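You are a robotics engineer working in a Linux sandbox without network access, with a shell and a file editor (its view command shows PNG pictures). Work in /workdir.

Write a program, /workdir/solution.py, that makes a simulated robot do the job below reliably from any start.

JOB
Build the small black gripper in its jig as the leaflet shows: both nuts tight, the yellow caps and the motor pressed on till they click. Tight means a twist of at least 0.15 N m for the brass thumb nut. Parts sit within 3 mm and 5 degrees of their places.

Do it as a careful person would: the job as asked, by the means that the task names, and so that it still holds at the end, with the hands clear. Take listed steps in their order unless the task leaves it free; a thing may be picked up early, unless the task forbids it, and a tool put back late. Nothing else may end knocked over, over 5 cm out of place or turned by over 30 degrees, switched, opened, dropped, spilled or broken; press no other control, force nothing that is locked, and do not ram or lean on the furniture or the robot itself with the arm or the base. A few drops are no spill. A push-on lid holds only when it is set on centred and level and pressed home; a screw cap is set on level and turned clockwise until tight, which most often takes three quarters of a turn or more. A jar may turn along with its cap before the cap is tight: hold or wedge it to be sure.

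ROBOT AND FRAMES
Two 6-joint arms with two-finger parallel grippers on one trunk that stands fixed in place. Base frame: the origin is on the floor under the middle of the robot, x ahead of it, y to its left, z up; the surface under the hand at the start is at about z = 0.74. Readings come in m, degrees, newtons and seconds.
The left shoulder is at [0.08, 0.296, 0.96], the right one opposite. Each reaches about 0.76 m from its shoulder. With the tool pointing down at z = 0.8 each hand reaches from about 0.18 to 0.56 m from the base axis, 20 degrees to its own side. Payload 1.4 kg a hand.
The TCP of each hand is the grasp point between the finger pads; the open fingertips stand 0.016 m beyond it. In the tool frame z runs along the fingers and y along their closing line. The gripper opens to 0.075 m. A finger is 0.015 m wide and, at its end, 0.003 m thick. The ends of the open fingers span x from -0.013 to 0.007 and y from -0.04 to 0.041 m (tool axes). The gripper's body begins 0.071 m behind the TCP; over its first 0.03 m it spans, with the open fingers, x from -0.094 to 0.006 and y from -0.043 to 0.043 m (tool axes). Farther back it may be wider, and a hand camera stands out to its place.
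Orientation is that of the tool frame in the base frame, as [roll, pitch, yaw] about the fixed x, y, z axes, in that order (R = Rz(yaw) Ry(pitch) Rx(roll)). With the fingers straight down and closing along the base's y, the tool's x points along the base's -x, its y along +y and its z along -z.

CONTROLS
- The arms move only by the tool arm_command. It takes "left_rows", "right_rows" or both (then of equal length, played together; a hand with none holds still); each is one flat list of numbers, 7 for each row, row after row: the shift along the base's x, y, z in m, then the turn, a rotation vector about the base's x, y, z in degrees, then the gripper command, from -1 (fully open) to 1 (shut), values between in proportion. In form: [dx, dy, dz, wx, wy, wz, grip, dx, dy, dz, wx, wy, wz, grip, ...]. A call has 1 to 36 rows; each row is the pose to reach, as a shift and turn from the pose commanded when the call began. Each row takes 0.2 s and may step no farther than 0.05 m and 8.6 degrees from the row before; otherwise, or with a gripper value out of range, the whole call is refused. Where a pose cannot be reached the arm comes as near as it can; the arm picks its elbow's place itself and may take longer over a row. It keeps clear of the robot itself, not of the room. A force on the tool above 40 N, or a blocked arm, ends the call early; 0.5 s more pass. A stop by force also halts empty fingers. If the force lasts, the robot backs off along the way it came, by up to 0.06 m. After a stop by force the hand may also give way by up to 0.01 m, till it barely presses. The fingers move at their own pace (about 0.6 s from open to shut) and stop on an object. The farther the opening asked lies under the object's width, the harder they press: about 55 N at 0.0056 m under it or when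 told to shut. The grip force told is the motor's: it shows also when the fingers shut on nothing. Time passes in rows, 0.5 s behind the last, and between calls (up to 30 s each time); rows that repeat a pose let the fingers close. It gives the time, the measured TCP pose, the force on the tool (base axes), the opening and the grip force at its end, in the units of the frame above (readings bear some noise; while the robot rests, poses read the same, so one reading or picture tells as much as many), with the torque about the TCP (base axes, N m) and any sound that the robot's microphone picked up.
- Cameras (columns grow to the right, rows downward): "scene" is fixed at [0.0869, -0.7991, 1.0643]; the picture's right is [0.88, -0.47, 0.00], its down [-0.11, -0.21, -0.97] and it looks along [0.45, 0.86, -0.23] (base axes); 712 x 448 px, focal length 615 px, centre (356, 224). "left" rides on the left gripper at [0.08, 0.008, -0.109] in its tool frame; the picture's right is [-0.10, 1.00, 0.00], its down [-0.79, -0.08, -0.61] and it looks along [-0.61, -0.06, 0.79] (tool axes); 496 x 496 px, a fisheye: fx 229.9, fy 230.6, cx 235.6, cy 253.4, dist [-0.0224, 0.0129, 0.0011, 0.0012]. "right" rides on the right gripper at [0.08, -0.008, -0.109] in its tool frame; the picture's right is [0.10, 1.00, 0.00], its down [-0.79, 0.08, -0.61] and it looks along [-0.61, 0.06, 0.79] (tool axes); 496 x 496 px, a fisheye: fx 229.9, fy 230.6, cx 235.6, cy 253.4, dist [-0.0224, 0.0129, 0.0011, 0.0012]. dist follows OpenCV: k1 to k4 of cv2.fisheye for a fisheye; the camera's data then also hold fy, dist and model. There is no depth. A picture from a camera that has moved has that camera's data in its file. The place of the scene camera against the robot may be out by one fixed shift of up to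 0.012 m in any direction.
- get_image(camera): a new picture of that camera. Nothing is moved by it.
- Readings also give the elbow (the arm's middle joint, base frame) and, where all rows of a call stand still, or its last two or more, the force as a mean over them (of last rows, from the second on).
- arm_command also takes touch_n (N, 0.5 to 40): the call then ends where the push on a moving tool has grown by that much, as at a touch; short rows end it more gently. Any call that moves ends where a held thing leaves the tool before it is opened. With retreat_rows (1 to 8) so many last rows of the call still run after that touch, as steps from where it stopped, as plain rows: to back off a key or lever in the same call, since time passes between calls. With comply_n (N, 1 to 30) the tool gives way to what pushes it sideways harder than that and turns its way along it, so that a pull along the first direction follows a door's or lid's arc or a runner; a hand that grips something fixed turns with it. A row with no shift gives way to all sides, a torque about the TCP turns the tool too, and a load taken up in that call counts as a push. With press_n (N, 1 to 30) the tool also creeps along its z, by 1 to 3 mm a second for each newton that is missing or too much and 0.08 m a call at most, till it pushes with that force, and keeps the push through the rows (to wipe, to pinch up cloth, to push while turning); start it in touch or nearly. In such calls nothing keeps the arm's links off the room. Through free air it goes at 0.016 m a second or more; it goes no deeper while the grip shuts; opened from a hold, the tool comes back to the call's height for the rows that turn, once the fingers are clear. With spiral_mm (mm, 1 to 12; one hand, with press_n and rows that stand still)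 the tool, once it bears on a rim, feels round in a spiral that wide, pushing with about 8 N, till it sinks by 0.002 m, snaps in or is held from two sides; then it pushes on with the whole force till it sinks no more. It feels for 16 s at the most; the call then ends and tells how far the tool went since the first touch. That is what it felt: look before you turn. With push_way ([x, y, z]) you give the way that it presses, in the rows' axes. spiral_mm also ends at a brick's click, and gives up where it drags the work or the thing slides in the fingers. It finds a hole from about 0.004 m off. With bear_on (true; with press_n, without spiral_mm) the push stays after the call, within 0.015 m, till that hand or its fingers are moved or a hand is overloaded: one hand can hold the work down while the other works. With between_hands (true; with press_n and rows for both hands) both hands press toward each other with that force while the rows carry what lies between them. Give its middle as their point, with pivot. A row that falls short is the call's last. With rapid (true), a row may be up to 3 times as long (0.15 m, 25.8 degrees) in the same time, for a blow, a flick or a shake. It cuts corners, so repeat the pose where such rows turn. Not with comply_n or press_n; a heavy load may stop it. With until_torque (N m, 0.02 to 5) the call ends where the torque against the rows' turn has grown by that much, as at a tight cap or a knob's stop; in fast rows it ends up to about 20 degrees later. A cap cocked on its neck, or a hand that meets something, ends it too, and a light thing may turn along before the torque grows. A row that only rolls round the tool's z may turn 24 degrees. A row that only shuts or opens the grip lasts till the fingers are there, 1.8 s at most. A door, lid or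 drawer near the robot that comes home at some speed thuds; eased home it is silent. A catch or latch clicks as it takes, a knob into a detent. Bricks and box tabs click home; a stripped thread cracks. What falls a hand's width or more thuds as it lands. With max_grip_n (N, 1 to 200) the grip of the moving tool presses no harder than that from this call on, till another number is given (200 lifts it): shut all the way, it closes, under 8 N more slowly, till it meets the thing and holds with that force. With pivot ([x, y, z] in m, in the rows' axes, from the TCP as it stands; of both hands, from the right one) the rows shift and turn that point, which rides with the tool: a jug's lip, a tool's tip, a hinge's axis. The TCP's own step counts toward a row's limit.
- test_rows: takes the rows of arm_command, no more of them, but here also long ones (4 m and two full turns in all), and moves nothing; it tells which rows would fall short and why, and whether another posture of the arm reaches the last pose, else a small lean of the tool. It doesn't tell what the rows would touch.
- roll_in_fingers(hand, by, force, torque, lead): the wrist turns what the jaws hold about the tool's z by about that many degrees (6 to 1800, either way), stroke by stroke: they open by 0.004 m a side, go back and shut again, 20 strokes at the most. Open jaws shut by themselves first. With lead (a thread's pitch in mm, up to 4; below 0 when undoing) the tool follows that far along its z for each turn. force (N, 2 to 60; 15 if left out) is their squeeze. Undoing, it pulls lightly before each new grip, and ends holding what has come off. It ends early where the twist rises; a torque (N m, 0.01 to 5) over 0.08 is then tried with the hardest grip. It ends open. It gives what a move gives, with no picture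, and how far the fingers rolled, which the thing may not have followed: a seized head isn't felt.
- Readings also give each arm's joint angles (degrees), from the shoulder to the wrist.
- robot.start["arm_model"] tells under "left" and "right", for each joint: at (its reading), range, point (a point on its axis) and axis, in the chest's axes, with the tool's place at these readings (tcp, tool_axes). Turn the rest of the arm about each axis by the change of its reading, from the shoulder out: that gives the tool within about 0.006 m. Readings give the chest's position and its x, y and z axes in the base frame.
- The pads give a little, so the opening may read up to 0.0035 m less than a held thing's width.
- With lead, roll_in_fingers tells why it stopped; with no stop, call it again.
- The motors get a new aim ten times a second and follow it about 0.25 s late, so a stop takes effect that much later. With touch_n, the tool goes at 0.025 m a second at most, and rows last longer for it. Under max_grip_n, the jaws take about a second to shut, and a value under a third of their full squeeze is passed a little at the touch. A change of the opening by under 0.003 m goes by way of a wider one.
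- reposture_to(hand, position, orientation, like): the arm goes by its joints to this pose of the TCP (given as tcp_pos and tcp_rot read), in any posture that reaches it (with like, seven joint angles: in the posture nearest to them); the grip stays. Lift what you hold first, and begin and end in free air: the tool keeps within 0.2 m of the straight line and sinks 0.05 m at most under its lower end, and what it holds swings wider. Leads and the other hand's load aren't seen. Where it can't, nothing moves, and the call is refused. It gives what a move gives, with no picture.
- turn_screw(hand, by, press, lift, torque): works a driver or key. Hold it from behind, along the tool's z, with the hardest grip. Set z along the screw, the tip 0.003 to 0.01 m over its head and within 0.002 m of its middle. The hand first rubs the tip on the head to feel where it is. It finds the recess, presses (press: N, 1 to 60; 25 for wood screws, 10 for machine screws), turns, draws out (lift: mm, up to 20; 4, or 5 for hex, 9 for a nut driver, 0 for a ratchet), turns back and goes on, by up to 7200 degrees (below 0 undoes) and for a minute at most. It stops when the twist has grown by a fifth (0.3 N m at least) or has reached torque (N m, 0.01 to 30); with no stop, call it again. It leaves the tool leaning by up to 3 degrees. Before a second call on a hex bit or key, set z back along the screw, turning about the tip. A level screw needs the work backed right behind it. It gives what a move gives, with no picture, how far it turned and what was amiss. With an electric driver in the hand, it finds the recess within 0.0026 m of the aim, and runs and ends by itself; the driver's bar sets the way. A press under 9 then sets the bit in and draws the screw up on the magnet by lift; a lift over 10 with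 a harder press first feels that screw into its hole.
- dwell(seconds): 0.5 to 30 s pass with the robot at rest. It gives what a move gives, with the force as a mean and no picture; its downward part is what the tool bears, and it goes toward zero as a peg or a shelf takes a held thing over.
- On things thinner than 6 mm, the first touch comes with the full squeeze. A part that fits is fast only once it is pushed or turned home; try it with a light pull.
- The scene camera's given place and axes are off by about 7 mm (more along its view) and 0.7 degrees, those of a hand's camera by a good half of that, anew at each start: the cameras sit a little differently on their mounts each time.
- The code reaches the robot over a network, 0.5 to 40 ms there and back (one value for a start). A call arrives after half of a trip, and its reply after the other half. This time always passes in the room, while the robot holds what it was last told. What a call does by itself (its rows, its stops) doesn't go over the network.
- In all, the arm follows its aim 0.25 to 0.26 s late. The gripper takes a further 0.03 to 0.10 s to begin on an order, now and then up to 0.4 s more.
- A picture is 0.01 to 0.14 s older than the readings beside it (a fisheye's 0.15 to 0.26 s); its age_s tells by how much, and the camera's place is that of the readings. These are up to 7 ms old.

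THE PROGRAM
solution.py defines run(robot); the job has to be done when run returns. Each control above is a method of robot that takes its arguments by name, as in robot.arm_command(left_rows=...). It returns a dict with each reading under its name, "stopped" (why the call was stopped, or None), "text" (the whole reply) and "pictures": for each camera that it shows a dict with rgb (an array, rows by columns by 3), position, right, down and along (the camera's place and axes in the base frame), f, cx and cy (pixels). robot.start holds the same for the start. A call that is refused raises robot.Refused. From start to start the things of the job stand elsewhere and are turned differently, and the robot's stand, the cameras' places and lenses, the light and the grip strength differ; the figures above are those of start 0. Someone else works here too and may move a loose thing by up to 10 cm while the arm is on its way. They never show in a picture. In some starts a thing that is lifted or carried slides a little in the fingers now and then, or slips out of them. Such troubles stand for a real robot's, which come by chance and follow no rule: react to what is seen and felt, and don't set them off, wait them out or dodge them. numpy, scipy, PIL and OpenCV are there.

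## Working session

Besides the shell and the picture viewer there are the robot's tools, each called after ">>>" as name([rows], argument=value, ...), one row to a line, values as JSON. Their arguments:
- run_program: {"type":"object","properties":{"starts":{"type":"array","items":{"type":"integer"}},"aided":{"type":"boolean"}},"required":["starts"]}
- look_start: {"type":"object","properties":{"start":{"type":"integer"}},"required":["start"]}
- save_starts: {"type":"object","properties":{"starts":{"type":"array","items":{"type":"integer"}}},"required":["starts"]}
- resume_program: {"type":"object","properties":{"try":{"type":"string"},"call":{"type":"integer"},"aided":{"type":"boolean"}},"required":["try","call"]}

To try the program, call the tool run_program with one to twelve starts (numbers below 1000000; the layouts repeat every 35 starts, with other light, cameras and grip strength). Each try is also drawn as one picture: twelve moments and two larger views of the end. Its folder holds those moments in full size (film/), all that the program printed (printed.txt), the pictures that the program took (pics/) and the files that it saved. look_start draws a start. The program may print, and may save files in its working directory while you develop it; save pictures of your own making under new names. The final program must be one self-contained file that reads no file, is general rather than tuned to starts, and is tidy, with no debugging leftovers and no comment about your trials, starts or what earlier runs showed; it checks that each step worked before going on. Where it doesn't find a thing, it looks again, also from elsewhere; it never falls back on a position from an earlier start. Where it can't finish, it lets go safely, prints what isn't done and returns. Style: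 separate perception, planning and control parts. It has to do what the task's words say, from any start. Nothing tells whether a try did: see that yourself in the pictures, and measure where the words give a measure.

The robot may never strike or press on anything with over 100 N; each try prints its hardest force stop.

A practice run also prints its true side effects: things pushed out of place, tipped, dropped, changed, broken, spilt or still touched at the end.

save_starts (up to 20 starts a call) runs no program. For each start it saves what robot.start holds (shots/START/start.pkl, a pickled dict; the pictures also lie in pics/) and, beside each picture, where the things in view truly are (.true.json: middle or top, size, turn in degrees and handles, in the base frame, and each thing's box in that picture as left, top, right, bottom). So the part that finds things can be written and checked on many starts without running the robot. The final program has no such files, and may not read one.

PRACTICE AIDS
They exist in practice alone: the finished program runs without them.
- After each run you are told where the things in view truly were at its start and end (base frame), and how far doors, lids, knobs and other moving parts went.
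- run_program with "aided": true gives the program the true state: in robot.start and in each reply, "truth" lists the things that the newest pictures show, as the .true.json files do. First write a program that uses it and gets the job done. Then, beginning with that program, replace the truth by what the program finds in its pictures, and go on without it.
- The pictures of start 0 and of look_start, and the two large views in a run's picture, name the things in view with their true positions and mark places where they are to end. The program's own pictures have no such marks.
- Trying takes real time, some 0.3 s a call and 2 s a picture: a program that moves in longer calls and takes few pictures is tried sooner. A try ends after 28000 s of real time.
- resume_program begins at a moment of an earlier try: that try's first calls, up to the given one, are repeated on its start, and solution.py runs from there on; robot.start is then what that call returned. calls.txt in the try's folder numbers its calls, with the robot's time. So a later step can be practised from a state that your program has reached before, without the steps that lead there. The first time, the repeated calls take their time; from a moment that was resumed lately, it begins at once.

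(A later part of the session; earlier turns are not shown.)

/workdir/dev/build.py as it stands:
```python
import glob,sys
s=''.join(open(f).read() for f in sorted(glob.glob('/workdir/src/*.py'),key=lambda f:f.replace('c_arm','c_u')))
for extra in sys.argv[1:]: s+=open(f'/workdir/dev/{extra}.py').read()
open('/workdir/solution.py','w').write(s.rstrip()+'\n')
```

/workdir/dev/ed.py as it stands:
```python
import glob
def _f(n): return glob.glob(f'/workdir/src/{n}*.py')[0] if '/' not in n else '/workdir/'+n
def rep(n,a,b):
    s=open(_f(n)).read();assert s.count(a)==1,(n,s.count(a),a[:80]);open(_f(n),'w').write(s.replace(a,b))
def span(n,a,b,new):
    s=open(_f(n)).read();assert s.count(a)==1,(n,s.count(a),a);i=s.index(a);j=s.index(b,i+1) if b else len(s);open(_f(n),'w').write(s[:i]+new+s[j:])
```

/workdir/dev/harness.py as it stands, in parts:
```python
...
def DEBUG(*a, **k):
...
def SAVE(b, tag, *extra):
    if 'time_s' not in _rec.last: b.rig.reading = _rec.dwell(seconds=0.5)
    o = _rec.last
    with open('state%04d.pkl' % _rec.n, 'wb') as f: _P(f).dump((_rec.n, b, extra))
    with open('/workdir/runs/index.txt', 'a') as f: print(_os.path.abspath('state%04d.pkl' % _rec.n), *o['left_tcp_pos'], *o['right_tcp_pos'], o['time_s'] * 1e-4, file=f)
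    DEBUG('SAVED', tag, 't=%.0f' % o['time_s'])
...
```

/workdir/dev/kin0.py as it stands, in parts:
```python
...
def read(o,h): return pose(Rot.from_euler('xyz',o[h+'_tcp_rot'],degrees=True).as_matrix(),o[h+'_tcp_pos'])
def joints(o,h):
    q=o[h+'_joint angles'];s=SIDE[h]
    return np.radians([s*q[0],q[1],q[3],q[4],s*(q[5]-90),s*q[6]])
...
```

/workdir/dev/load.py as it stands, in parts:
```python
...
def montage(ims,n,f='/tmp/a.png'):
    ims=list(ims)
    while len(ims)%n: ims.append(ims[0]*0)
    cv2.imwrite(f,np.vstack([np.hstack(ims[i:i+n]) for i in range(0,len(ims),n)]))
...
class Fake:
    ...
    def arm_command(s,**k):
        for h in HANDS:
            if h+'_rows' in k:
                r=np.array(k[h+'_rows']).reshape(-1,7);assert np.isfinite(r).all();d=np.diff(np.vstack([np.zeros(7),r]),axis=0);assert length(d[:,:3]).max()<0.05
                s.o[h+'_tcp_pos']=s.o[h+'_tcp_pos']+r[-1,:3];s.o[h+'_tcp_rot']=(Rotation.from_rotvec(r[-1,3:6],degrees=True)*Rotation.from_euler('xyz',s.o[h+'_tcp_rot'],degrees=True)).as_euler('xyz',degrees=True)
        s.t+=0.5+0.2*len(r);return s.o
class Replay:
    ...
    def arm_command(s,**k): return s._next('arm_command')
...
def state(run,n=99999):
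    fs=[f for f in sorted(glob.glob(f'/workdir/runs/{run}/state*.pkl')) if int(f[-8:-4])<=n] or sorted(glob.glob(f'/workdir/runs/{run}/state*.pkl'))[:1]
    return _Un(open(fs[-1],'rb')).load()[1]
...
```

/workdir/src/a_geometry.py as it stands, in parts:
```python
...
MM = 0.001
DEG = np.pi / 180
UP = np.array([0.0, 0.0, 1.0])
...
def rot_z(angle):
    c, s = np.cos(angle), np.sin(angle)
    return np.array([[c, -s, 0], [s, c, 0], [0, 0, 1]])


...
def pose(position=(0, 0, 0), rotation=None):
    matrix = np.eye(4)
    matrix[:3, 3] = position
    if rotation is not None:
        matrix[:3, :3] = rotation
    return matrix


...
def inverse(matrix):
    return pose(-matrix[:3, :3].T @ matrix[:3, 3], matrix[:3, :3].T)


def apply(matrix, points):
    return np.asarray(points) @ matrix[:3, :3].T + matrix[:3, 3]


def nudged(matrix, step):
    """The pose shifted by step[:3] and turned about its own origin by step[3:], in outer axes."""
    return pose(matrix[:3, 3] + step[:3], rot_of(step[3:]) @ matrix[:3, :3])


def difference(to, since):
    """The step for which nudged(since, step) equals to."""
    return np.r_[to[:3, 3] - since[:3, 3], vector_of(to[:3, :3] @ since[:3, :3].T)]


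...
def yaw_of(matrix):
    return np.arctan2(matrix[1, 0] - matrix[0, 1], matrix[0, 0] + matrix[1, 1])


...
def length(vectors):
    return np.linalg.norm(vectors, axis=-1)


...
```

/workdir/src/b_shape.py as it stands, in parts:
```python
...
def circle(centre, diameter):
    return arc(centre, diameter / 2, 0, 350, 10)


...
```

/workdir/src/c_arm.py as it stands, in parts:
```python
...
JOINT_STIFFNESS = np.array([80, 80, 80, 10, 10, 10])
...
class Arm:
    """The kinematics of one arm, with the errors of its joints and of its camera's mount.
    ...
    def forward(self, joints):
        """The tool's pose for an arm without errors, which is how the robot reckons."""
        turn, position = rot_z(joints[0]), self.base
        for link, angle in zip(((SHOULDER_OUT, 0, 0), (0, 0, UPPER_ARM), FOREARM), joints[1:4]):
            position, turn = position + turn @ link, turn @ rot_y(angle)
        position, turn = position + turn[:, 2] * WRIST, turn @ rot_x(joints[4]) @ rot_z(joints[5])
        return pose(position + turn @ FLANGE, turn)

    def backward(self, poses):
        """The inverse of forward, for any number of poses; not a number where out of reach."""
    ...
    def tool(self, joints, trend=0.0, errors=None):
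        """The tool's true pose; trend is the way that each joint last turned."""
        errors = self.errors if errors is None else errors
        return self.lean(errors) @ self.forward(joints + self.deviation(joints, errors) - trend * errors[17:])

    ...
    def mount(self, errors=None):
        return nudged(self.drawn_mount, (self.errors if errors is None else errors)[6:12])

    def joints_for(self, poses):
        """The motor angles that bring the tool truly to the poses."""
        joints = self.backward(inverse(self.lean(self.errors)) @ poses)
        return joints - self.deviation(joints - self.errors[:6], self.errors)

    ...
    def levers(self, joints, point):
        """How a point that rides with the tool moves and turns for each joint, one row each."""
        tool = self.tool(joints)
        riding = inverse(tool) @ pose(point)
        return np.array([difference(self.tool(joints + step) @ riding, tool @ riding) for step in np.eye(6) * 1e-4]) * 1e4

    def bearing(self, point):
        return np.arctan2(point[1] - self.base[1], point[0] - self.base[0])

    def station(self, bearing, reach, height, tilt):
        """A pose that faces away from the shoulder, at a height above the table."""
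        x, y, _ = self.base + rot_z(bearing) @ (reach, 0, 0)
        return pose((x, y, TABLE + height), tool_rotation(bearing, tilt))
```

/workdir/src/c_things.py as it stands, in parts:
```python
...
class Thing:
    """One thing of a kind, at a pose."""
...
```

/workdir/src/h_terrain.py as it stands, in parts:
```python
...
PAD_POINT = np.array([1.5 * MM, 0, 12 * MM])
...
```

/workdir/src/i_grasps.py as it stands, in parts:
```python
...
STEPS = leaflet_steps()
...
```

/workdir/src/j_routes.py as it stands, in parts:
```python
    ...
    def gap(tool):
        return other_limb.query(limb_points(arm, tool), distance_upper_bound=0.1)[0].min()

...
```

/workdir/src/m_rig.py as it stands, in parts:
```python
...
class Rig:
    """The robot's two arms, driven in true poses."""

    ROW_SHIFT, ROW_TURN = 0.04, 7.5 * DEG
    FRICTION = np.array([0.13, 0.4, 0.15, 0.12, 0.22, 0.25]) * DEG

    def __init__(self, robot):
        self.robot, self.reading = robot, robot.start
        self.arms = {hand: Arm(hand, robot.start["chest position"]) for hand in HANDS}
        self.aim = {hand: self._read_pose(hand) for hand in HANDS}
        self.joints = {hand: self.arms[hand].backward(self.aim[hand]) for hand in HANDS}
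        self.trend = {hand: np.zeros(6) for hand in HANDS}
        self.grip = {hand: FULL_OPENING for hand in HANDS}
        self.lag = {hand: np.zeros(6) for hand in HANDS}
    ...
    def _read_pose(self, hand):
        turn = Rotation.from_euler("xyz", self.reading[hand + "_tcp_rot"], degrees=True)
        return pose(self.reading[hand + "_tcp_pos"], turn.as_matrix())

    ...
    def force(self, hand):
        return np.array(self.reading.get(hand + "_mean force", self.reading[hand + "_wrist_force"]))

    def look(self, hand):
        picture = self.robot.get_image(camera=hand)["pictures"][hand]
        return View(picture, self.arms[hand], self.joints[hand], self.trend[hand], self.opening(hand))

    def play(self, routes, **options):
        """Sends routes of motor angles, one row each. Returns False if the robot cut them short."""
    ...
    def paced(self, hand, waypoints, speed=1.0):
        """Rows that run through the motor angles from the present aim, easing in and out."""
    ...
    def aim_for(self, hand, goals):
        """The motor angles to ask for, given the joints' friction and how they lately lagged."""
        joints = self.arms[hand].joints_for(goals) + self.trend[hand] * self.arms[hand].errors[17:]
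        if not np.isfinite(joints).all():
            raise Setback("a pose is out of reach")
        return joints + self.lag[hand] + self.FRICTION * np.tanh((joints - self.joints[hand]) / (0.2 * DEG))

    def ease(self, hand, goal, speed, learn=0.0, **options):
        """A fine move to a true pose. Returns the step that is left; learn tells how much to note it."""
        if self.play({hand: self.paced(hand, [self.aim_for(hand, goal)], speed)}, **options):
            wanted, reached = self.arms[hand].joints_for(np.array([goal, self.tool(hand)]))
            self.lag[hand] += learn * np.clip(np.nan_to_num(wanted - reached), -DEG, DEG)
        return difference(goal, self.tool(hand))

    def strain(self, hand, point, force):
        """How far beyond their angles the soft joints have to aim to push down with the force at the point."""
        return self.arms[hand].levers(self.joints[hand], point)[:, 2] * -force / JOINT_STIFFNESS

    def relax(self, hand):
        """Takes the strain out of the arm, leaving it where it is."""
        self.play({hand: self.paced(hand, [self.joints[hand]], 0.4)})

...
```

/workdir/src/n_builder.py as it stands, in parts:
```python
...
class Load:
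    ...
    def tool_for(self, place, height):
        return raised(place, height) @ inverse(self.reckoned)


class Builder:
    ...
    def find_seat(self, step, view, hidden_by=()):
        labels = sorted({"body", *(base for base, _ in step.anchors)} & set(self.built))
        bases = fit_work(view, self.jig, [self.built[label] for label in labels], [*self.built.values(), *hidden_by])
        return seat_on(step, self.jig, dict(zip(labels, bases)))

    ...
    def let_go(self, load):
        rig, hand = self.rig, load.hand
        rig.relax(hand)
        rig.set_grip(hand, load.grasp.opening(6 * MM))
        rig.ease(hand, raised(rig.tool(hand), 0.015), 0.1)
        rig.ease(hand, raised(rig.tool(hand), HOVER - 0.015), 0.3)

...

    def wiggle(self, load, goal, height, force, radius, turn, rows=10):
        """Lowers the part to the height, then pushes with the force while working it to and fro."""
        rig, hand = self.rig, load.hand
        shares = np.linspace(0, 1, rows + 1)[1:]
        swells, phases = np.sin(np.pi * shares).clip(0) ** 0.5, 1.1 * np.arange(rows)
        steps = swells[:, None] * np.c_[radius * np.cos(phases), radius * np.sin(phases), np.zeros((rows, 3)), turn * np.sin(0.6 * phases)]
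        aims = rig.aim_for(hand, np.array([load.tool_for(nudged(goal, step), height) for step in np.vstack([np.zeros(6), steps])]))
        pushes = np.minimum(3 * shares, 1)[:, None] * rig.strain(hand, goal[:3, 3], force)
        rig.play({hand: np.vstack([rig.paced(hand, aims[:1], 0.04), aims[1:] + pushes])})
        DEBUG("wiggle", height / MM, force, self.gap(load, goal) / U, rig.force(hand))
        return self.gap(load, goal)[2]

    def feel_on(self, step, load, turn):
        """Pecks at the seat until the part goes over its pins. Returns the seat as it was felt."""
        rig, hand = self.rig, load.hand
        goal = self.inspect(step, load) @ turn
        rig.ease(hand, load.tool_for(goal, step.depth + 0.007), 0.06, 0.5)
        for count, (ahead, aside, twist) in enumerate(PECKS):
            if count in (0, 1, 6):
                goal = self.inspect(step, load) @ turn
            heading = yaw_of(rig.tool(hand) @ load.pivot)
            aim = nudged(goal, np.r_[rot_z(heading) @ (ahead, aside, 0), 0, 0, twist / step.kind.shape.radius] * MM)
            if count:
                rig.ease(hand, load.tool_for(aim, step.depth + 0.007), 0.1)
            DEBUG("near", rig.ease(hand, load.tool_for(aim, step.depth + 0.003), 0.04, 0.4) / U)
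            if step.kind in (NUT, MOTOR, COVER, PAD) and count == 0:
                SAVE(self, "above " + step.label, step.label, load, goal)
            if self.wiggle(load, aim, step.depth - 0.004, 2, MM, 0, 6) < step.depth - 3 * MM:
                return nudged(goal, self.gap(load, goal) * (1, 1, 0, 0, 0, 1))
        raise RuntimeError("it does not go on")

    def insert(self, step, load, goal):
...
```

View /tmp/a.png

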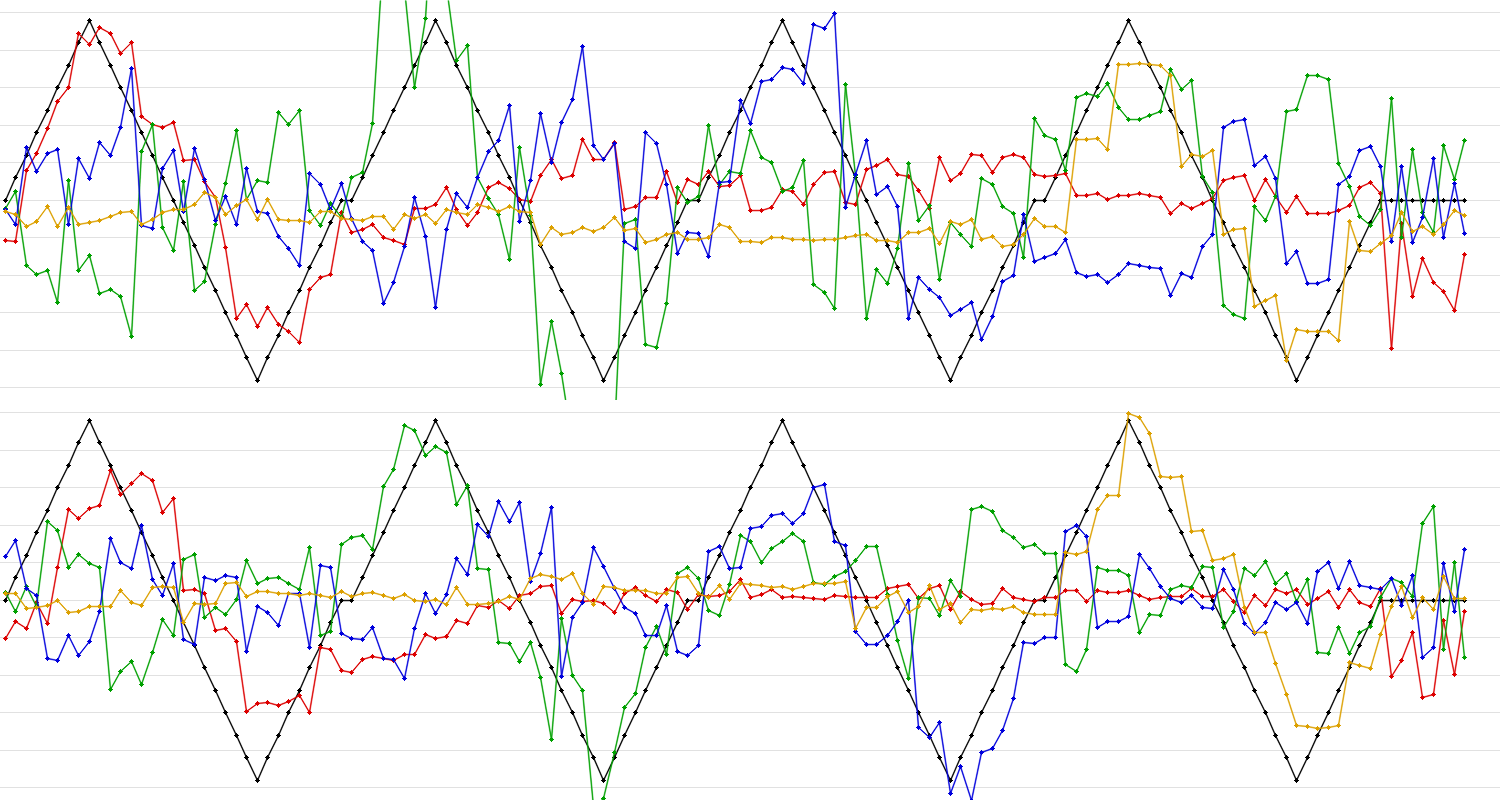

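```bash
cd /workdir; cat > /tmp/t.py <<'E'
exec(open('/workdir/dev/load.py').read())
d=np.load('/workdir/runs/014_start41/steps.npy');ims=[];b=state('011_start41',45)
for o,h,T in ((2,'left',(20*DEG,.64,.2,50*DEG)),(8,'right',(-10*DEG,.48,.13,20*DEG))):
    a=b.arms[h];q0=a.joints_for(a.station(*T));T0=a.forward(q0)
    M=np.array([difference(a.forward(q0+r[o:o+6]*DEG),T0)/U for r in d]);C=np.array([difference(a.forward(q0+np.eye(10)[int(r[0]),:6]*r[1]*DEG),T0)/U for r in d])
    for cols,sc in (((0,1,2),25),((3,4,5),70)):
        im=np.full((240,1500,3),255,'u1')
        for g in np.arange(-4,4.1,1 if sc<50 else .5): cv2.line(im,(0,int(120-g*sc)),(1500,int(120-g*sc)),(225,225,225))
        for c,col in zip(cols,((0,0,220),(0,160,0),(220,0,0))):
            for A,dots in (((M-C,1),) if sc<50 else ((M,1),(C,0))):
                P=np.c_[np.arange(len(d))*10.5+5,120-sc*A[:,c]].astype(np.int32);cv2.polylines(im,[P],False,col,1,cv2.LINE_AA)
                for p in P[:len(P)*dots]: cv2.circle(im,tuple(map(int,p)),2,col,-1)
        ims.append(im)
montage(ims,1)
E
python /tmp/t.py
```

```text
(no output)
```

View /tmp/a.png

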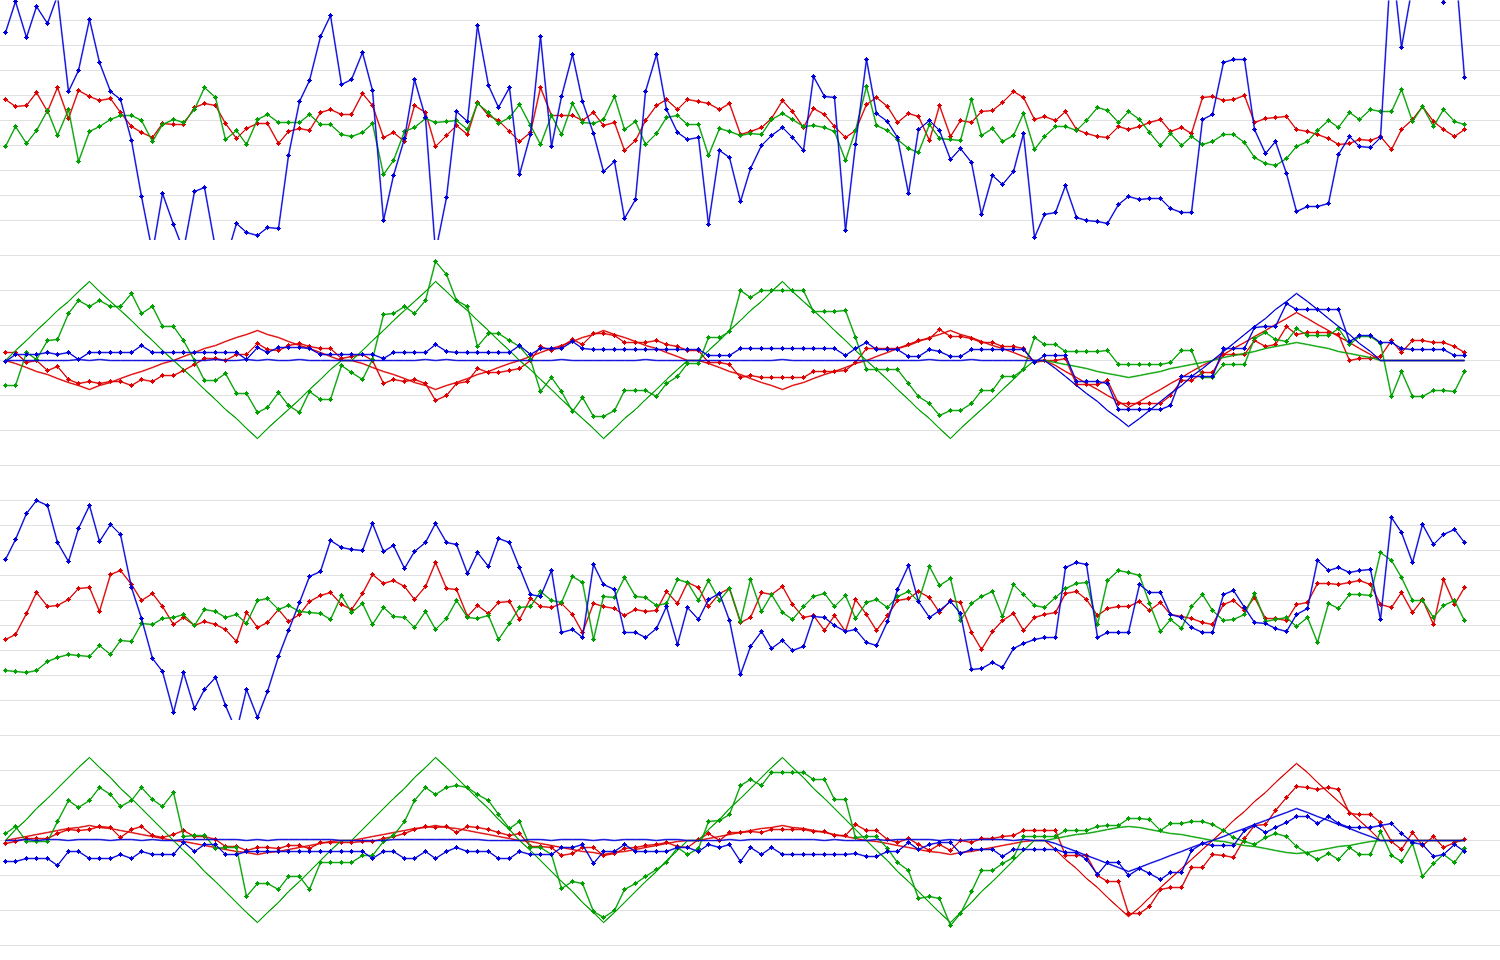

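```bash
cd /workdir; cat > dev/x2.py <<'E'
def experiment(b, label, load, goal):
    rig = b.rig; hand = load.hand; arm = b.arms[hand]; step = STEPS[label]
    R = rot_z(yaw_of(rig.tool(hand) @ load.pivot)); load.reckoned = load.in_hand
    def report(tag):
        v = rig.look(hand); tr = _rec.last['truth']; tr = tr['things'] if isinstance(tr, dict) else tr
        t = min((t for t in tr if t['name'] == 'finger pad'), key=lambda t: length(np.array(t['centre'][:2]) - goal[:2, 3]))
        T = rig.tool(hand); b.find_seat(step, v, [Thing(step.kind, T @ load.in_hand)])
        cam = v.camera @ inverse(arm.mount()) @ load.in_hand
        DEBUG(tag, 'enc', R.T @ b.gap(load, goal)[:3] / MM, 'cam', R.T @ difference(cam, goal)[:3] / MM, R.T @ difference(cam, goal)[3:] / DEG, 'true', R.T @ (np.array(t['centre']) - goal[:3, 3] - (0, 0, 0.008)) / MM, t['yaw'], t['tilt'])
    F = np.array([0, 0.45, 0, 0, 0, 0]) * DEG
    DEBUG(yaw_of(goal) / DEG)
    for ahead, aside in ((0, 0), (-1.5, 0), (-3, 0), (-4.5, 0), (-6, 0), (1.5, 0), (-2, -2), (-2, 2)):
        aim = nudged(goal, np.r_[R @ (ahead, aside, 0), 0, 0, 0] * MM)
        rig.play({hand: rig.paced(hand, [arm.joints_for(load.tool_for(aim, 0.034))], 0.12)})
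        q = arm.joints_for(load.tool_for(aim, 0.023)) + F
        rig.play({hand: rig.paced(hand, [q], 0.06)}); report('above %.1f %.1f' % (ahead, aside))
        q = arm.joints_for(load.tool_for(aim, 0.0185)) + F
        rig.play({hand: rig.paced(hand, [q, q + rig.strain(hand, goal[:3, 3], 1.5)], 0.05)}); report('   pushed')
E
python dev/build.py x2 harness
```

```text
(no output)
```

>>> resume_program(try="013_start41", call=634, aided=true)

```text
start 41: the program ran to its end; ended at 1155 s after 40 calls; force stops 0; side effects: grip pad0 is still touched; picture: runs/015_start41/film.png
truly, at the start (base frame, m): gripper body middle [0.642, 0.105, 0.757], turned -91.0 degrees; brass gear link middle [0.683, 0.255, 0.752], turned 63.0 degrees; idler link middle [0.42, 0.173, 0.752], turned 1.0 degrees; left gripper finger middle [0.645, 0.384, 0.753], turned 58.0 degrees; finger pad middle [0.387, 0.281, 0.748], turned 121.0 degrees; steel gear link middle [0.44, -0.239, 0.752], turned 3.0 degrees; idler link middle [0.393, -0.054, 0.752], turned 134.0 degrees; right gripper finger middle [0.325, -0.266, 0.753], turned 86.0 degrees; finger pad middle [0.401, -0.172, 0.748], turned -94.0 degrees; drive pinion middle [0.561, 0.306, 0.751], turned 39.0 degrees; gear sensor middle [0.56, 0.229, 0.744], turned 96.0 degrees; gripper cover middle [0.602, -0.239, 0.743], turned -144.0 degrees; pin cap middle [0.335, 0.33, 0.746], turned 151.0 degrees; pin cap middle [0.635, 0.191, 0.746], turned 45.0 degrees; brass thumb nut middle [0.352, -0.325, 0.748], turned -45.0 degrees; pin cap middle [0.578, -0.396, 0.746], turned 49.0 degrees
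truly, at the end (base frame, m): gripper body middle [0.567, -0.065, 0.767], turned -90.0 degrees; brass gear link middle [0.59, -0.037, 0.77], turned 51.0 degrees; idler link middle [0.618, -0.04, 0.77], turned 52.0 degrees; left gripper finger middle [0.644, -0.029, 0.779], turned -89.0 degrees; finger pad middle [0.673, -0.087, 0.798], turned 90.0 degrees; steel gear link middle [0.59, -0.093, 0.77], turned -50.0 degrees; idler link middle [0.618, -0.089, 0.77], turned -50.0 degrees; right gripper finger middle [0.644, -0.1, 0.779], turned -90.0 degrees; finger pad middle [0.674, -0.042, 0.782], turned -89.0 degrees; drive pinion middle [0.554, -0.049, 0.769], turned -18.0 degrees; gear sensor middle [0.551, -0.083, 0.762], turned -91.0 degrees; gripper cover middle [0.602, -0.239, 0.743], turned -144.0 degrees; pin cap middle [0.631, -0.105, 0.782], turned 160.0 degrees; pin cap middle [0.607, -0.113, 0.781], turned 76.0 degrees; brass thumb nut middle [0.352, -0.325, 0.748], turned -45.0 degrees; pin cap middle [0.607, -0.016, 0.781], turned 60.0 degrees
real 121 cpu 2
```

```bash
cd /workdir; dev/lg 015_start41
```

```text
634 resumed /workdir/runs/013_start41/state0634.pkl .17
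634 -89.88
637 above 0 0 enc [-1.4 .2 21.7] cam [-1.9 .9 22.7] [.1 -.2 .4] true [6.7 .9 22.7] 90.00 1
639 pushed enc [-2.7 -.1 14.8] cam [-3.0 .2 16.6] [.1 .1 .3] true [5.7 -.1 15.7] 90.00 0
642 above -1.5 0 enc [-3.2 -.1 21.8] cam [-3.4 .1 22.7] [.2 0 .3] true [5.7 -.1 22.7] 90.00 0
644 pushed enc [-3.6 -.5 13.0] cam [-3.6 .3 14.1] [.3 .3 .5] true [4.7 -.1 13.7] 90.00 0
647 above -3.0 0 enc [-4.4 -.8 21.9] cam [-4.1 .2 25.8] [.4 -.1 0] true [3.8 -1.1 22.7] 90.00 0
649 pushed enc [-4.3 -.3 15.4] cam [-4.2 -.5 17.1] [.2 0 .2] true [4.8 -1.1 16.7] 90.00 0
652 above -4.5 0 enc [-4.7 -.7 23.9] cam [-5.0 -.5 24.7] [.3 -.3 .3] true [3.8 -1.1 24.7] 90.00 1
654 pushed enc [-5.8 -1.0 16.9] cam [-5.9 -1.1 17.8] [.4 -.2 .4] true [2.8 -1.1 17.7] 90.00 0
657 above -6.0 0 enc [-6.5 -.7 21.7] cam [-6.9 -.9 24.2] [.4 -.1 .1] true [1.8 -1.1 22.7] 90.00 1
659 pushed enc [-6.9 -1.1 16.5] cam [-7.0 -1.0 17.8] [.4 -.3 .2] true [1.8 -1.1 17.7] 90.00 1
662 above 1.5 0 enc [0 .6 20.6] cam [-.3 1.7 23.7] [.4 -.3 .3] true [7.7 .9 21.7] 90.00 1
664 pushed enc [-2.9 -.6 14.0] cam [-3.3 0 15.1] [-.2 .8 .3] true [5.7 -.1 14.7] 90.00 0
667 above -2.0 -2.0 enc [-3.5 -.1 22.9] cam [-3.5 -.3 24.0] [.3 -.4 .4] true [4.8 -1.1 23.7] 90.00 1
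669 pushed enc [-3.5 .1 16.1] cam [-3.1 -.3 18.1] [.2 -.2 .4] true [5.8 -1.1 17.7] 90.00 1
672 above -2.0 2.0 enc [-2.5 .6 23.4] cam [-2.8 0 24.1] [.3 -.3 .3] true [5.7 -.1 23.7] 90.00 1
674 pushed enc [-2.9 .2 15.7] cam [-3.1 .3 16.8] [.1 -.1 .1] true [5.7 -.1 16.7] 90.00 1
```

```bash
cd /workdir; cat > /tmp/t.py <<'E'
exec(open('/workdir/dev/load.py').read())
D=pickle.load(open('/tmp/fr.pkl','rb'))
for key,d in D.items():
    d=np.array(d)
    if len(d)<25: continue
    a=Arm(key[1],(0,0,.96));A=[];B=[];A1=[];B1=[]
    for r in d:
        q=r[12:]*DEG;T=a.forward(q);tip=apply(T,PAD_POINT);L=a.levers(q,tip);R=rot_z(a.bearing(tip));L=np.c_[L[:,:3]@R/MM,L[:,3:]@R/DEG]*DEG
        dq=r[:6]-r[6:12];mv=r[6:12];e=dq@L
        if abs(mv[1])>.8:
            s=np.tanh(mv/.5);W=np.array([1/.5,1/1.2,1/.25]);c=[0,2,4]
            A.append((np.vstack([L[1:4,c]*s[1:4,None],L[1:2,c]*s[1]*(L[1,2]+8.5)/-1.75,L[1:4,c]])*W).T);B.append(e[c]*W)
    A=np.vstack(A);B=np.concatenate(B);x=np.linalg.lstsq(A,B,rcond=None)[0]
    dq=d[:,:6]-d[:,6:12];mv=d[:,6:12]
    print(key,len(d),x,'rms',(B-A@x).reshape(-1,3).std(0)/W,[ '%.2f/%.2f'%tuple(np.median((dq*np.sign(mv))[m,j]) for m in ((abs(mv[:,j])>.1)&(abs(mv[:,j])<2),abs(mv[:,j])>2)) for j in (0,4,5)])
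E
python /tmp/t.py
```

```text
('011_start36', 'left') 75 [ 0.38  0.2   0.1   0.04  0.09 -0.09 -0.08] rms [0.96 2.68 0.34] ['0.19/0.12', '0.13/0.23', '0.13/0.10']
('011_start36', 'right') 30 [ 0.45  0.19  0.19  0.04 -0.04 -0.07 -0.02] rms [0.59 1.02 0.17] ['0.13/0.06', '0.15/0.16', '0.22/0.31']
('011_start41', 'left') 50 [ 0.47  0.17  0.12  0.02 -0.22 -0.11 -0.06] rms [1.56 2.34 0.4 ] ['0.13/0.04', '0.15/0.19', '0.19/0.12']
('011_start41', 'right') 62 [ 0.37  0.14  0.17 -0.02 -0.02 -0.04 -0.01] rms [1.07 1.4  0.24] ['0.09/0.16', '0.17/0.29', '0.10/0.33']
```

```bash
cd /workdir; python - <<'E'
import sys;sys.path.insert(0,'/workdir/dev')
from ed import *
rep('m_rig','''    FRICTION = np.array([0.13, 0.4, 0.15, 0.12, 0.22, 0.25]) * DEG
''','''    FRICTION = np.array([0.13, 0.42, 0.17, 0.14, 0.17, 0.18]) * DEG
    JITTER = np.array([0.12, 0.6, 1.5, 1.5, 0.5, 0.5]) * DEG
''')
rep('m_rig','np.tanh((joints - self.joints[hand]) / (0.2 * DEG))','np.tanh((joints - self.joints[hand]) / self.JITTER)')
rep('m_rig','''            self.lag[hand] += learn * np.clip(np.nan_to_num(wanted - reached), -DEG, DEG)
''','''            self.lag[hand] += learn * np.nan_to_num((wanted - reached) / max(1, abs(wanted - reached).max() / (2 * DEG)))
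''')
span('m_rig','    def strain(','    def relax','''    def strain(self, hand, point, forces):
        """How far beyond their angles the soft joints have to aim to push with the forces at the point."""
        return np.asarray(forces) @ self.arms[hand].levers(self.joints[hand], point)[:, :3].T / JOINT_STIFFNESS

''')
span('n_builder','    def wiggle(','    def feel_on','''    def stir(self, load, goal, height, force, radius, turn, rows):
        """Lowers the part to the height and pushes with the force, while working it round in a spiral."""
        rig, hand = self.rig, load.hand
        swells, phases = np.r_[np.linspace(0.15, 1, rows - 2), 0.5, 0][:, None], 0.95 * np.arange(rows)
        ways = np.c_[np.cos(phases), np.sin(phases), np.zeros(rows)]
        steps = swells * np.c_[radius * ways, turn * np.sin(0.6 * phases)[:, None] * UP]
        aims = rig.aim_for(hand, np.array([load.tool_for(nudged(goal, step), height) for step in steps]))
        forces = force * np.minimum(np.arange(1, rows + 1) / 3, 1)[:, None] * (0.5 * np.minimum(swells * radius / (2 * MM), 1) * ways - UP)
        rig.play({hand: np.vstack([rig.paced(hand, aims[-1:], 0.05), aims + rig.strain(hand, goal[:3, 3], forces)])})
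        DEBUG("stir", height / MM, force, radius / MM, self.gap(load, goal) / U)
        return self.gap(load, goal)[2]

''')
E
cat > dev/x2.py <<'E'
def experiment(b, label, load, goal):
    rig = b.rig; hand = load.hand; arm = b.arms[hand]; step = STEPS[label]
    R = rot_z(yaw_of(rig.tool(hand) @ load.pivot)); load.reckoned = load.in_hand; rig.lag[hand] *= 0
    goal = pose((-0.002, 0.0003, 0)) @ goal
    for mode, ahead, aside in ((0, 0, 0), (0, -2.5, 0), (0, 2.5, 0), (0, 0, 2.5), (0, 0, -2.5), (0, -2, 2), (0, 4, 0), (1, 2.5, 0), (1, 0, -2.5), (1, -2, 2)):
        aim = nudged(goal, np.r_[R @ (ahead, aside, 0), 0, 0, 0] * MM)
        rig.ease(hand, load.tool_for(goal, 0.036), 0.12)
        rig.ease(hand, load.tool_for(aim, 0.028), 0.06, 0.5 * (mode == 0))
        rig.ease(hand, load.tool_for(aim, 0.022), 0.05)
        DEBUG('==', ahead, aside, b.gap(load, goal) / U)
        if mode == 0:
            h = b.stir(load, aim, 0.017, 1.5, 0.7 * MM, 0, 8)
            if h > 0.0145: h = b.stir(load, aim, 0.017, 1.5, 3 * MM, 0, 30)
            DEBUG('   at', b.gap(load, goal) / U)
            if h < 0.0145: b.stir(load, nudged(goal, b.gap(load, goal) * (1, 1, 0, 0, 0, 1)), -0.001, 1.5, 1 * MM, 0, 10)
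        else:
            rig.play({hand: [arm.backward(rig.aim[hand])] * 3}, press_n=4, spiral_mm=4, push_way=[0, 0, -1])
            DEBUG('   at', b.gap(load, goal) / U, rig.force(hand))
            rig.reading = _rec.arm_command(**{hand + '_rows': [0, 0, -0.004, 0, 0, 0, 1, 0, 0, -0.008, 0, 0, 0, 1, 0, 0, -0.016, 0, 0, 0, 1]}, touch_n=0.5)
            rig.aim[hand] = rig._read_pose(hand); rig.joints[hand] = arm.backward(rig.aim[hand])
            DEBUG('   reset', b.gap(load, goal) / U, rig.force(hand))
E
python dev/build.py x2 harness
```

```text
(no output)
```

>>> resume_program(try="013_start41", call=634, aided=true)

```text
start 41: the program ran to its end; ended at 1289 s after 52 calls; force stops 0; side effects: grip pad0 is still touched; picture: runs/016_start41/film.png
truly, at the start (base frame, m): gripper body middle [0.642, 0.105, 0.757], turned -91.0 degrees; brass gear link middle [0.683, 0.255, 0.752], turned 63.0 degrees; idler link middle [0.42, 0.173, 0.752], turned 1.0 degrees; left gripper finger middle [0.645, 0.384, 0.753], turned 58.0 degrees; finger pad middle [0.387, 0.281, 0.748], turned 121.0 degrees; steel gear link middle [0.44, -0.239, 0.752], turned 3.0 degrees; idler link middle [0.393, -0.054, 0.752], turned 134.0 degrees; right gripper finger middle [0.325, -0.266, 0.753], turned 86.0 degrees; finger pad middle [0.401, -0.172, 0.748], turned -94.0 degrees; drive pinion middle [0.561, 0.306, 0.751], turned 39.0 degrees; gear sensor middle [0.56, 0.229, 0.744], turned 96.0 degrees; gripper cover middle [0.602, -0.239, 0.743], turned -144.0 degrees; pin cap middle [0.335, 0.33, 0.746], turned 151.0 degrees; pin cap middle [0.635, 0.191, 0.746], turned 45.0 degrees; brass thumb nut middle [0.352, -0.325, 0.748], turned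 -45.0 degrees; pin cap middle [0.578, -0.396, 0.746], turned 49.0 degrees
truly, at the end (base frame, m): gripper body middle [0.566, -0.064, 0.767], turned -90.0 degrees; brass gear link middle [0.59, -0.036, 0.77], turned 50.0 degrees; idler link middle [0.617, -0.04, 0.77], turned 50.0 degrees; left gripper finger middle [0.644, -0.029, 0.779], turned -89.0 degrees; finger pad middle [0.665, -0.081, 0.775], turned 88.0 degrees; steel gear link middle [0.59, -0.093, 0.77], turned -51.0 degrees; idler link middle [0.617, -0.089, 0.77], turned -51.0 degrees; right gripper finger middle [0.627, -0.065, 0.768], turned 131.0 degrees; finger pad middle [0.674, -0.042, 0.782], turned -89.0 degrees; drive pinion middle [0.554, -0.048, 0.769], turned -18.0 degrees; gear sensor middle [0.551, -0.082, 0.762], turned -91.0 degrees; gripper cover middle [0.602, -0.239, 0.743], turned -144.0 degrees; pin cap middle [0.622, -0.06, 0.757], turned -23.0 degrees; pin cap middle [0.636, -0.057, 0.757], turned -160.0 degrees; brass thumb nut middle [0.352, -0.325, 0.748], turned -45.0 degrees; pin cap middle [0.607, -0.016, 0.781], turned 59.0 degrees
real 348 cpu 1
```

```bash
cd /workdir; W=330 dev/lg 016_start41
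```

```text
634 resumed /workdir/runs/013_start41/state0634.pkl .17
637 == 0 0 [-1.6 -1.0 21.8 -.1 .1 0]
638 stir 17.00 1.50 .70 [-1.0 -.1 15.6 0 0 0]
640 stir 17.00 1.50 3.00 [-1.7 1.1 5.9 .3 .6 .3]
640 at [-1.7 1.1 5.9 .3 .6 .3]
641 stir -1.00 1.50 1.00 [2.3 -.7 0 0 -.6 -.1]
642 [t=1118] heard: pop
644 == -2.50 0 [-2.7 -.5 22.2 0 0 -.1]
645 stir 17.00 1.50 .70 [-7.9 -3.1 3.7 -.8 2.2 0]
645 at [-10.4 -3.1 3.7 -.8 2.2 0]
646 stir -1.00 1.50 1.00 [-1.2 -1.6 -4.1 0 .2 0]
649 == 2.50 0 [2.7 .6 22.9 0 -.2 .1]
650 stir 17.00 1.50 .70 [-8.9 -3.6 1.7 -.8 2.4 .1]
650 at [-6.4 -3.6 1.7 -.8 2.4 .1]
651 stir -1.00 1.50 1.00 [-4.1 -1.3 -7.3 -.3 1.3 .2]
654 == 0 2.50 [-.9 2.8 21.7 0 .2 .1]
655 stir 17.00 1.50 .70 [-7.7 -1.6 1.8 -.8 2.3 .2]
655 at [-7.6 .9 1.8 -.8 2.3 .2]
656 stir -1.00 1.50 1.00 [-2.8 -1.1 -5.4 -.2 1.0 .2]
659 == 0 -2.50 [.7 -2.7 22.9 .1 -.1 .1]
660 stir 17.00 1.50 .70 [-7.9 -3.2 2.4 -.9 2.5 .1]
660 at [-7.9 -5.7 2.4 -.9 2.5 .1]
661 stir -1.00 1.50 1.00 [-3.7 -1.6 -7.0 -.4 1.3 0]
664 == -2 2 [-2.2 1.6 21.4 0 .2 .2]
665 stir 17.00 1.50 .70 [-10.2 -2.1 .2 -1.0 2.6 .2]
665 at [-12.2 -.1 .2 -1.0 2.6 .2]
666 stir -1.00 1.50 1.00 [-3.9 -2.3 -7.1 -.4 1.0 .1]
669 == 4 0 [2.6 -.5 19.0 -.1 .3 -.1]
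670 stir 17.00 1.50 .70 [-8.5 -2.8 1.0 -1.0 2.5 .3]
670 at [-4.5 -2.9 1.0 -1.0 2.5 .3]
671 stir -1.00 1.50 1.00 [-4.5 -1.7 -7.8 -.4 1.2 .1]
674 == 2.50 0 [1.5 -.3 21.0 -.1 .4 0]
675 [t=1232] the right tool went since the first touch: [-.0022, -.0003, 0]
675 at [4.2 2.0 -9.8 1.1 -6.0 -1.6] [.1 0 4.7]
676 [t=1233] stopped in row 2 (right hand): the force on the tool changed by as much as was asked; the commanded pose now lies on the row's line, as far along as the tool got
676 reset [8.6 .3 -4.2 .9 -7.0 -2.2] [.2 .9 .1]
679 == 0 -2.50 [-4.1 -.4 14.6 0 1.1 .5]
680 [t=1260] the right tool went since the first touch: [-.0021, -.0009, -.0005]
680 at [.6 -3.0 -9.6 1.9 -6.7 -1.5] [-.5 0 5.2]
681 [t=1261] stopped in row 2 (right hand): the force on the tool changed by as much as was asked; the commanded pose now lies on the row's line, as far along as the tool got
681 reset [3.6 -2.2 -4.7 2.1 -7.7 -1.8] [-2.8 -1.3 .3]
684 == -2 2 [-4.2 2.5 18.6 -.1 .8 .4]
685 [t=1288] the right tool went since the first touch: [-.0061, .0026, -.0021]
685 at [-9.3 4.3 -10.8 1.7 -7.2 -1.9] [-1.8 -.6 5.6]
686 [t=1289] stopped in row 2 (right hand): the force on the tool changed by as much as was asked; the commanded pose now lies on the row's line, as far along as the tool got
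686 reset [-6.4 3.3 -5.9 1.7 -8.1 -2.3] [2.7 2.2 -2.4]
```

```bash
cd /workdir; cat > dev/x2.py <<'E'
def experiment(b, label, load, goal):
    rig = b.rig; hand = load.hand; arm = b.arms[hand]; step = STEPS[label]
    R = rot_z(yaw_of(rig.tool(hand) @ load.pivot)); load.reckoned = load.in_hand; rig.lag[hand] *= 0
    goal = pose((-0.001, 0.0003, 0)) @ goal
    for ahead, aside in ((-2.5, 0), (2.5, 0), (0, 2.5), (0, -2.5), (-2, 2), (4, 0), (0, 0)):
        aim = nudged(goal, np.r_[R @ (ahead, aside, 0), 0, 0, 0] * MM)
        if b.gap(load, goal)[2] < 0.016: b.stir(load, goal, b.gap(load, goal)[2] + 0.002, 0, 0.5 * MM, 0, 6)
        rig.ease(hand, load.tool_for(goal, 0.036), 0.05)
        rig.ease(hand, load.tool_for(aim, 0.028), 0.06, 0.5)
        rig.ease(hand, load.tool_for(aim, 0.022), 0.05)
        DEBUG('==', ahead, aside, b.gap(load, goal) / U)
        h = b.stir(load, aim, 0.0175, 1.0, 3.5 * MM, 0, 33)
        DEBUG('   at', b.gap(load, goal) / U)
    if h < 0.0145: b.stir(load, goal, -0.001, 1.5, 1 * MM, 0, 10)
    b.let_go(load); b.loose.remove(load.part); b.built[label] = Thing(step.kind, b.jig.place @ step.seat); SAVE(b, label)
E
python dev/build.py x2 harness
```

```text
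(no output)
```

>>> resume_program(try="013_start41", call=634, aided=true)

```text
start 41: the program ran to its end; ended at 1221 s after 40 calls; force stops 0; side effects: none; picture: runs/017_start41/film.png
truly, at the start (base frame, m): gripper body middle [0.642, 0.105, 0.757], turned -91.0 degrees; brass gear link middle [0.683, 0.255, 0.752], turned 63.0 degrees; idler link middle [0.42, 0.173, 0.752], turned 1.0 degrees; left gripper finger middle [0.645, 0.384, 0.753], turned 58.0 degrees; finger pad middle [0.387, 0.281, 0.748], turned 121.0 degrees; steel gear link middle [0.44, -0.239, 0.752], turned 3.0 degrees; idler link middle [0.393, -0.054, 0.752], turned 134.0 degrees; right gripper finger middle [0.325, -0.266, 0.753], turned 86.0 degrees; finger pad middle [0.401, -0.172, 0.748], turned -94.0 degrees; drive pinion middle [0.561, 0.306, 0.751], turned 39.0 degrees; gear sensor middle [0.56, 0.229, 0.744], turned 96.0 degrees; gripper cover middle [0.602, -0.239, 0.743], turned -144.0 degrees; pin cap middle [0.335, 0.33, 0.746], turned 151.0 degrees; pin cap middle [0.635, 0.191, 0.746], turned 45.0 degrees; brass thumb nut middle [0.352, -0.325, 0.748], turned -45.0 degrees; pin cap middle [0.578, -0.396, 0.746], turned 49.0 degrees
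truly, at the end (base frame, m): gripper body middle [0.567, -0.065, 0.767], turned -90.0 degrees; brass gear link middle [0.59, -0.037, 0.77], turned 51.0 degrees; idler link middle [0.617, -0.04, 0.77], turned 51.0 degrees; left gripper finger middle [0.644, -0.029, 0.779], turned -89.0 degrees; finger pad middle [0.677, -0.085, 0.796], turned 93.0 degrees; steel gear link middle [0.59, -0.093, 0.77], turned -50.0 degrees; idler link middle [0.617, -0.089, 0.77], turned -50.0 degrees; right gripper finger middle [0.644, -0.099, 0.779], turned -87.0 degrees; finger pad middle [0.674, -0.042, 0.782], turned -89.0 degrees; drive pinion middle [0.554, -0.049, 0.769], turned -18.0 degrees; gear sensor middle [0.551, -0.083, 0.762], turned -91.0 degrees; gripper cover middle [0.602, -0.239, 0.743], turned -144.0 degrees; pin cap middle [0.631, -0.104, 0.782], turned 162.0 degrees; pin cap middle [0.607, -0.114, 0.781], turned 76.0 degrees; brass thumb nut middle [0.352, -0.325, 0.748], turned -45.0 degrees; pin cap middle [0.606, -0.016, 0.781], turned 60.0 degrees
real 353 cpu 1
```

```bash
cd /workdir; W=330 dev/lg 017_start41 | grep -v " stir"
```

```text
634 resumed /workdir/runs/013_start41/state0634.pkl .17
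637 == -2.50 0 [-3.6 -.8 23.4 .1 0 .1]
639 at [-3.0 -.1 13.8 0 0 0]
643 == 2.50 0 [.8 -.8 18.8 -.2 .5 -.1]
644 at [1.6 .4 16.4 -.1 .1 .1]
647 == 0 2.50 [-1.9 2.8 21.8 -.1 .4 -.1]
649 at [-1.7 1.9 16.3 -.2 .3 .2]
652 == 0 -2.50 [.4 -1.8 23.7 0 0 0]
654 at [-.3 -3.3 16.5 -.2 0 0]
657 == -2 2 [-1.8 1.9 21.7 0 0 0]
659 at [-1.9 1.7 15.8 -.4 .1 -.2]
663 == 4 0 [3.8 -.3 22.6 -.1 -.1 -.1]
665 at [2.9 .3 17.1 -.1 .1 -.2]
668 == 0 0 [.3 -.4 22.4 -.1 -.2 .1]
670 at [.6 .2 16.6 .3 -.2 -.3]
674 SAVED right pad t=1221
```

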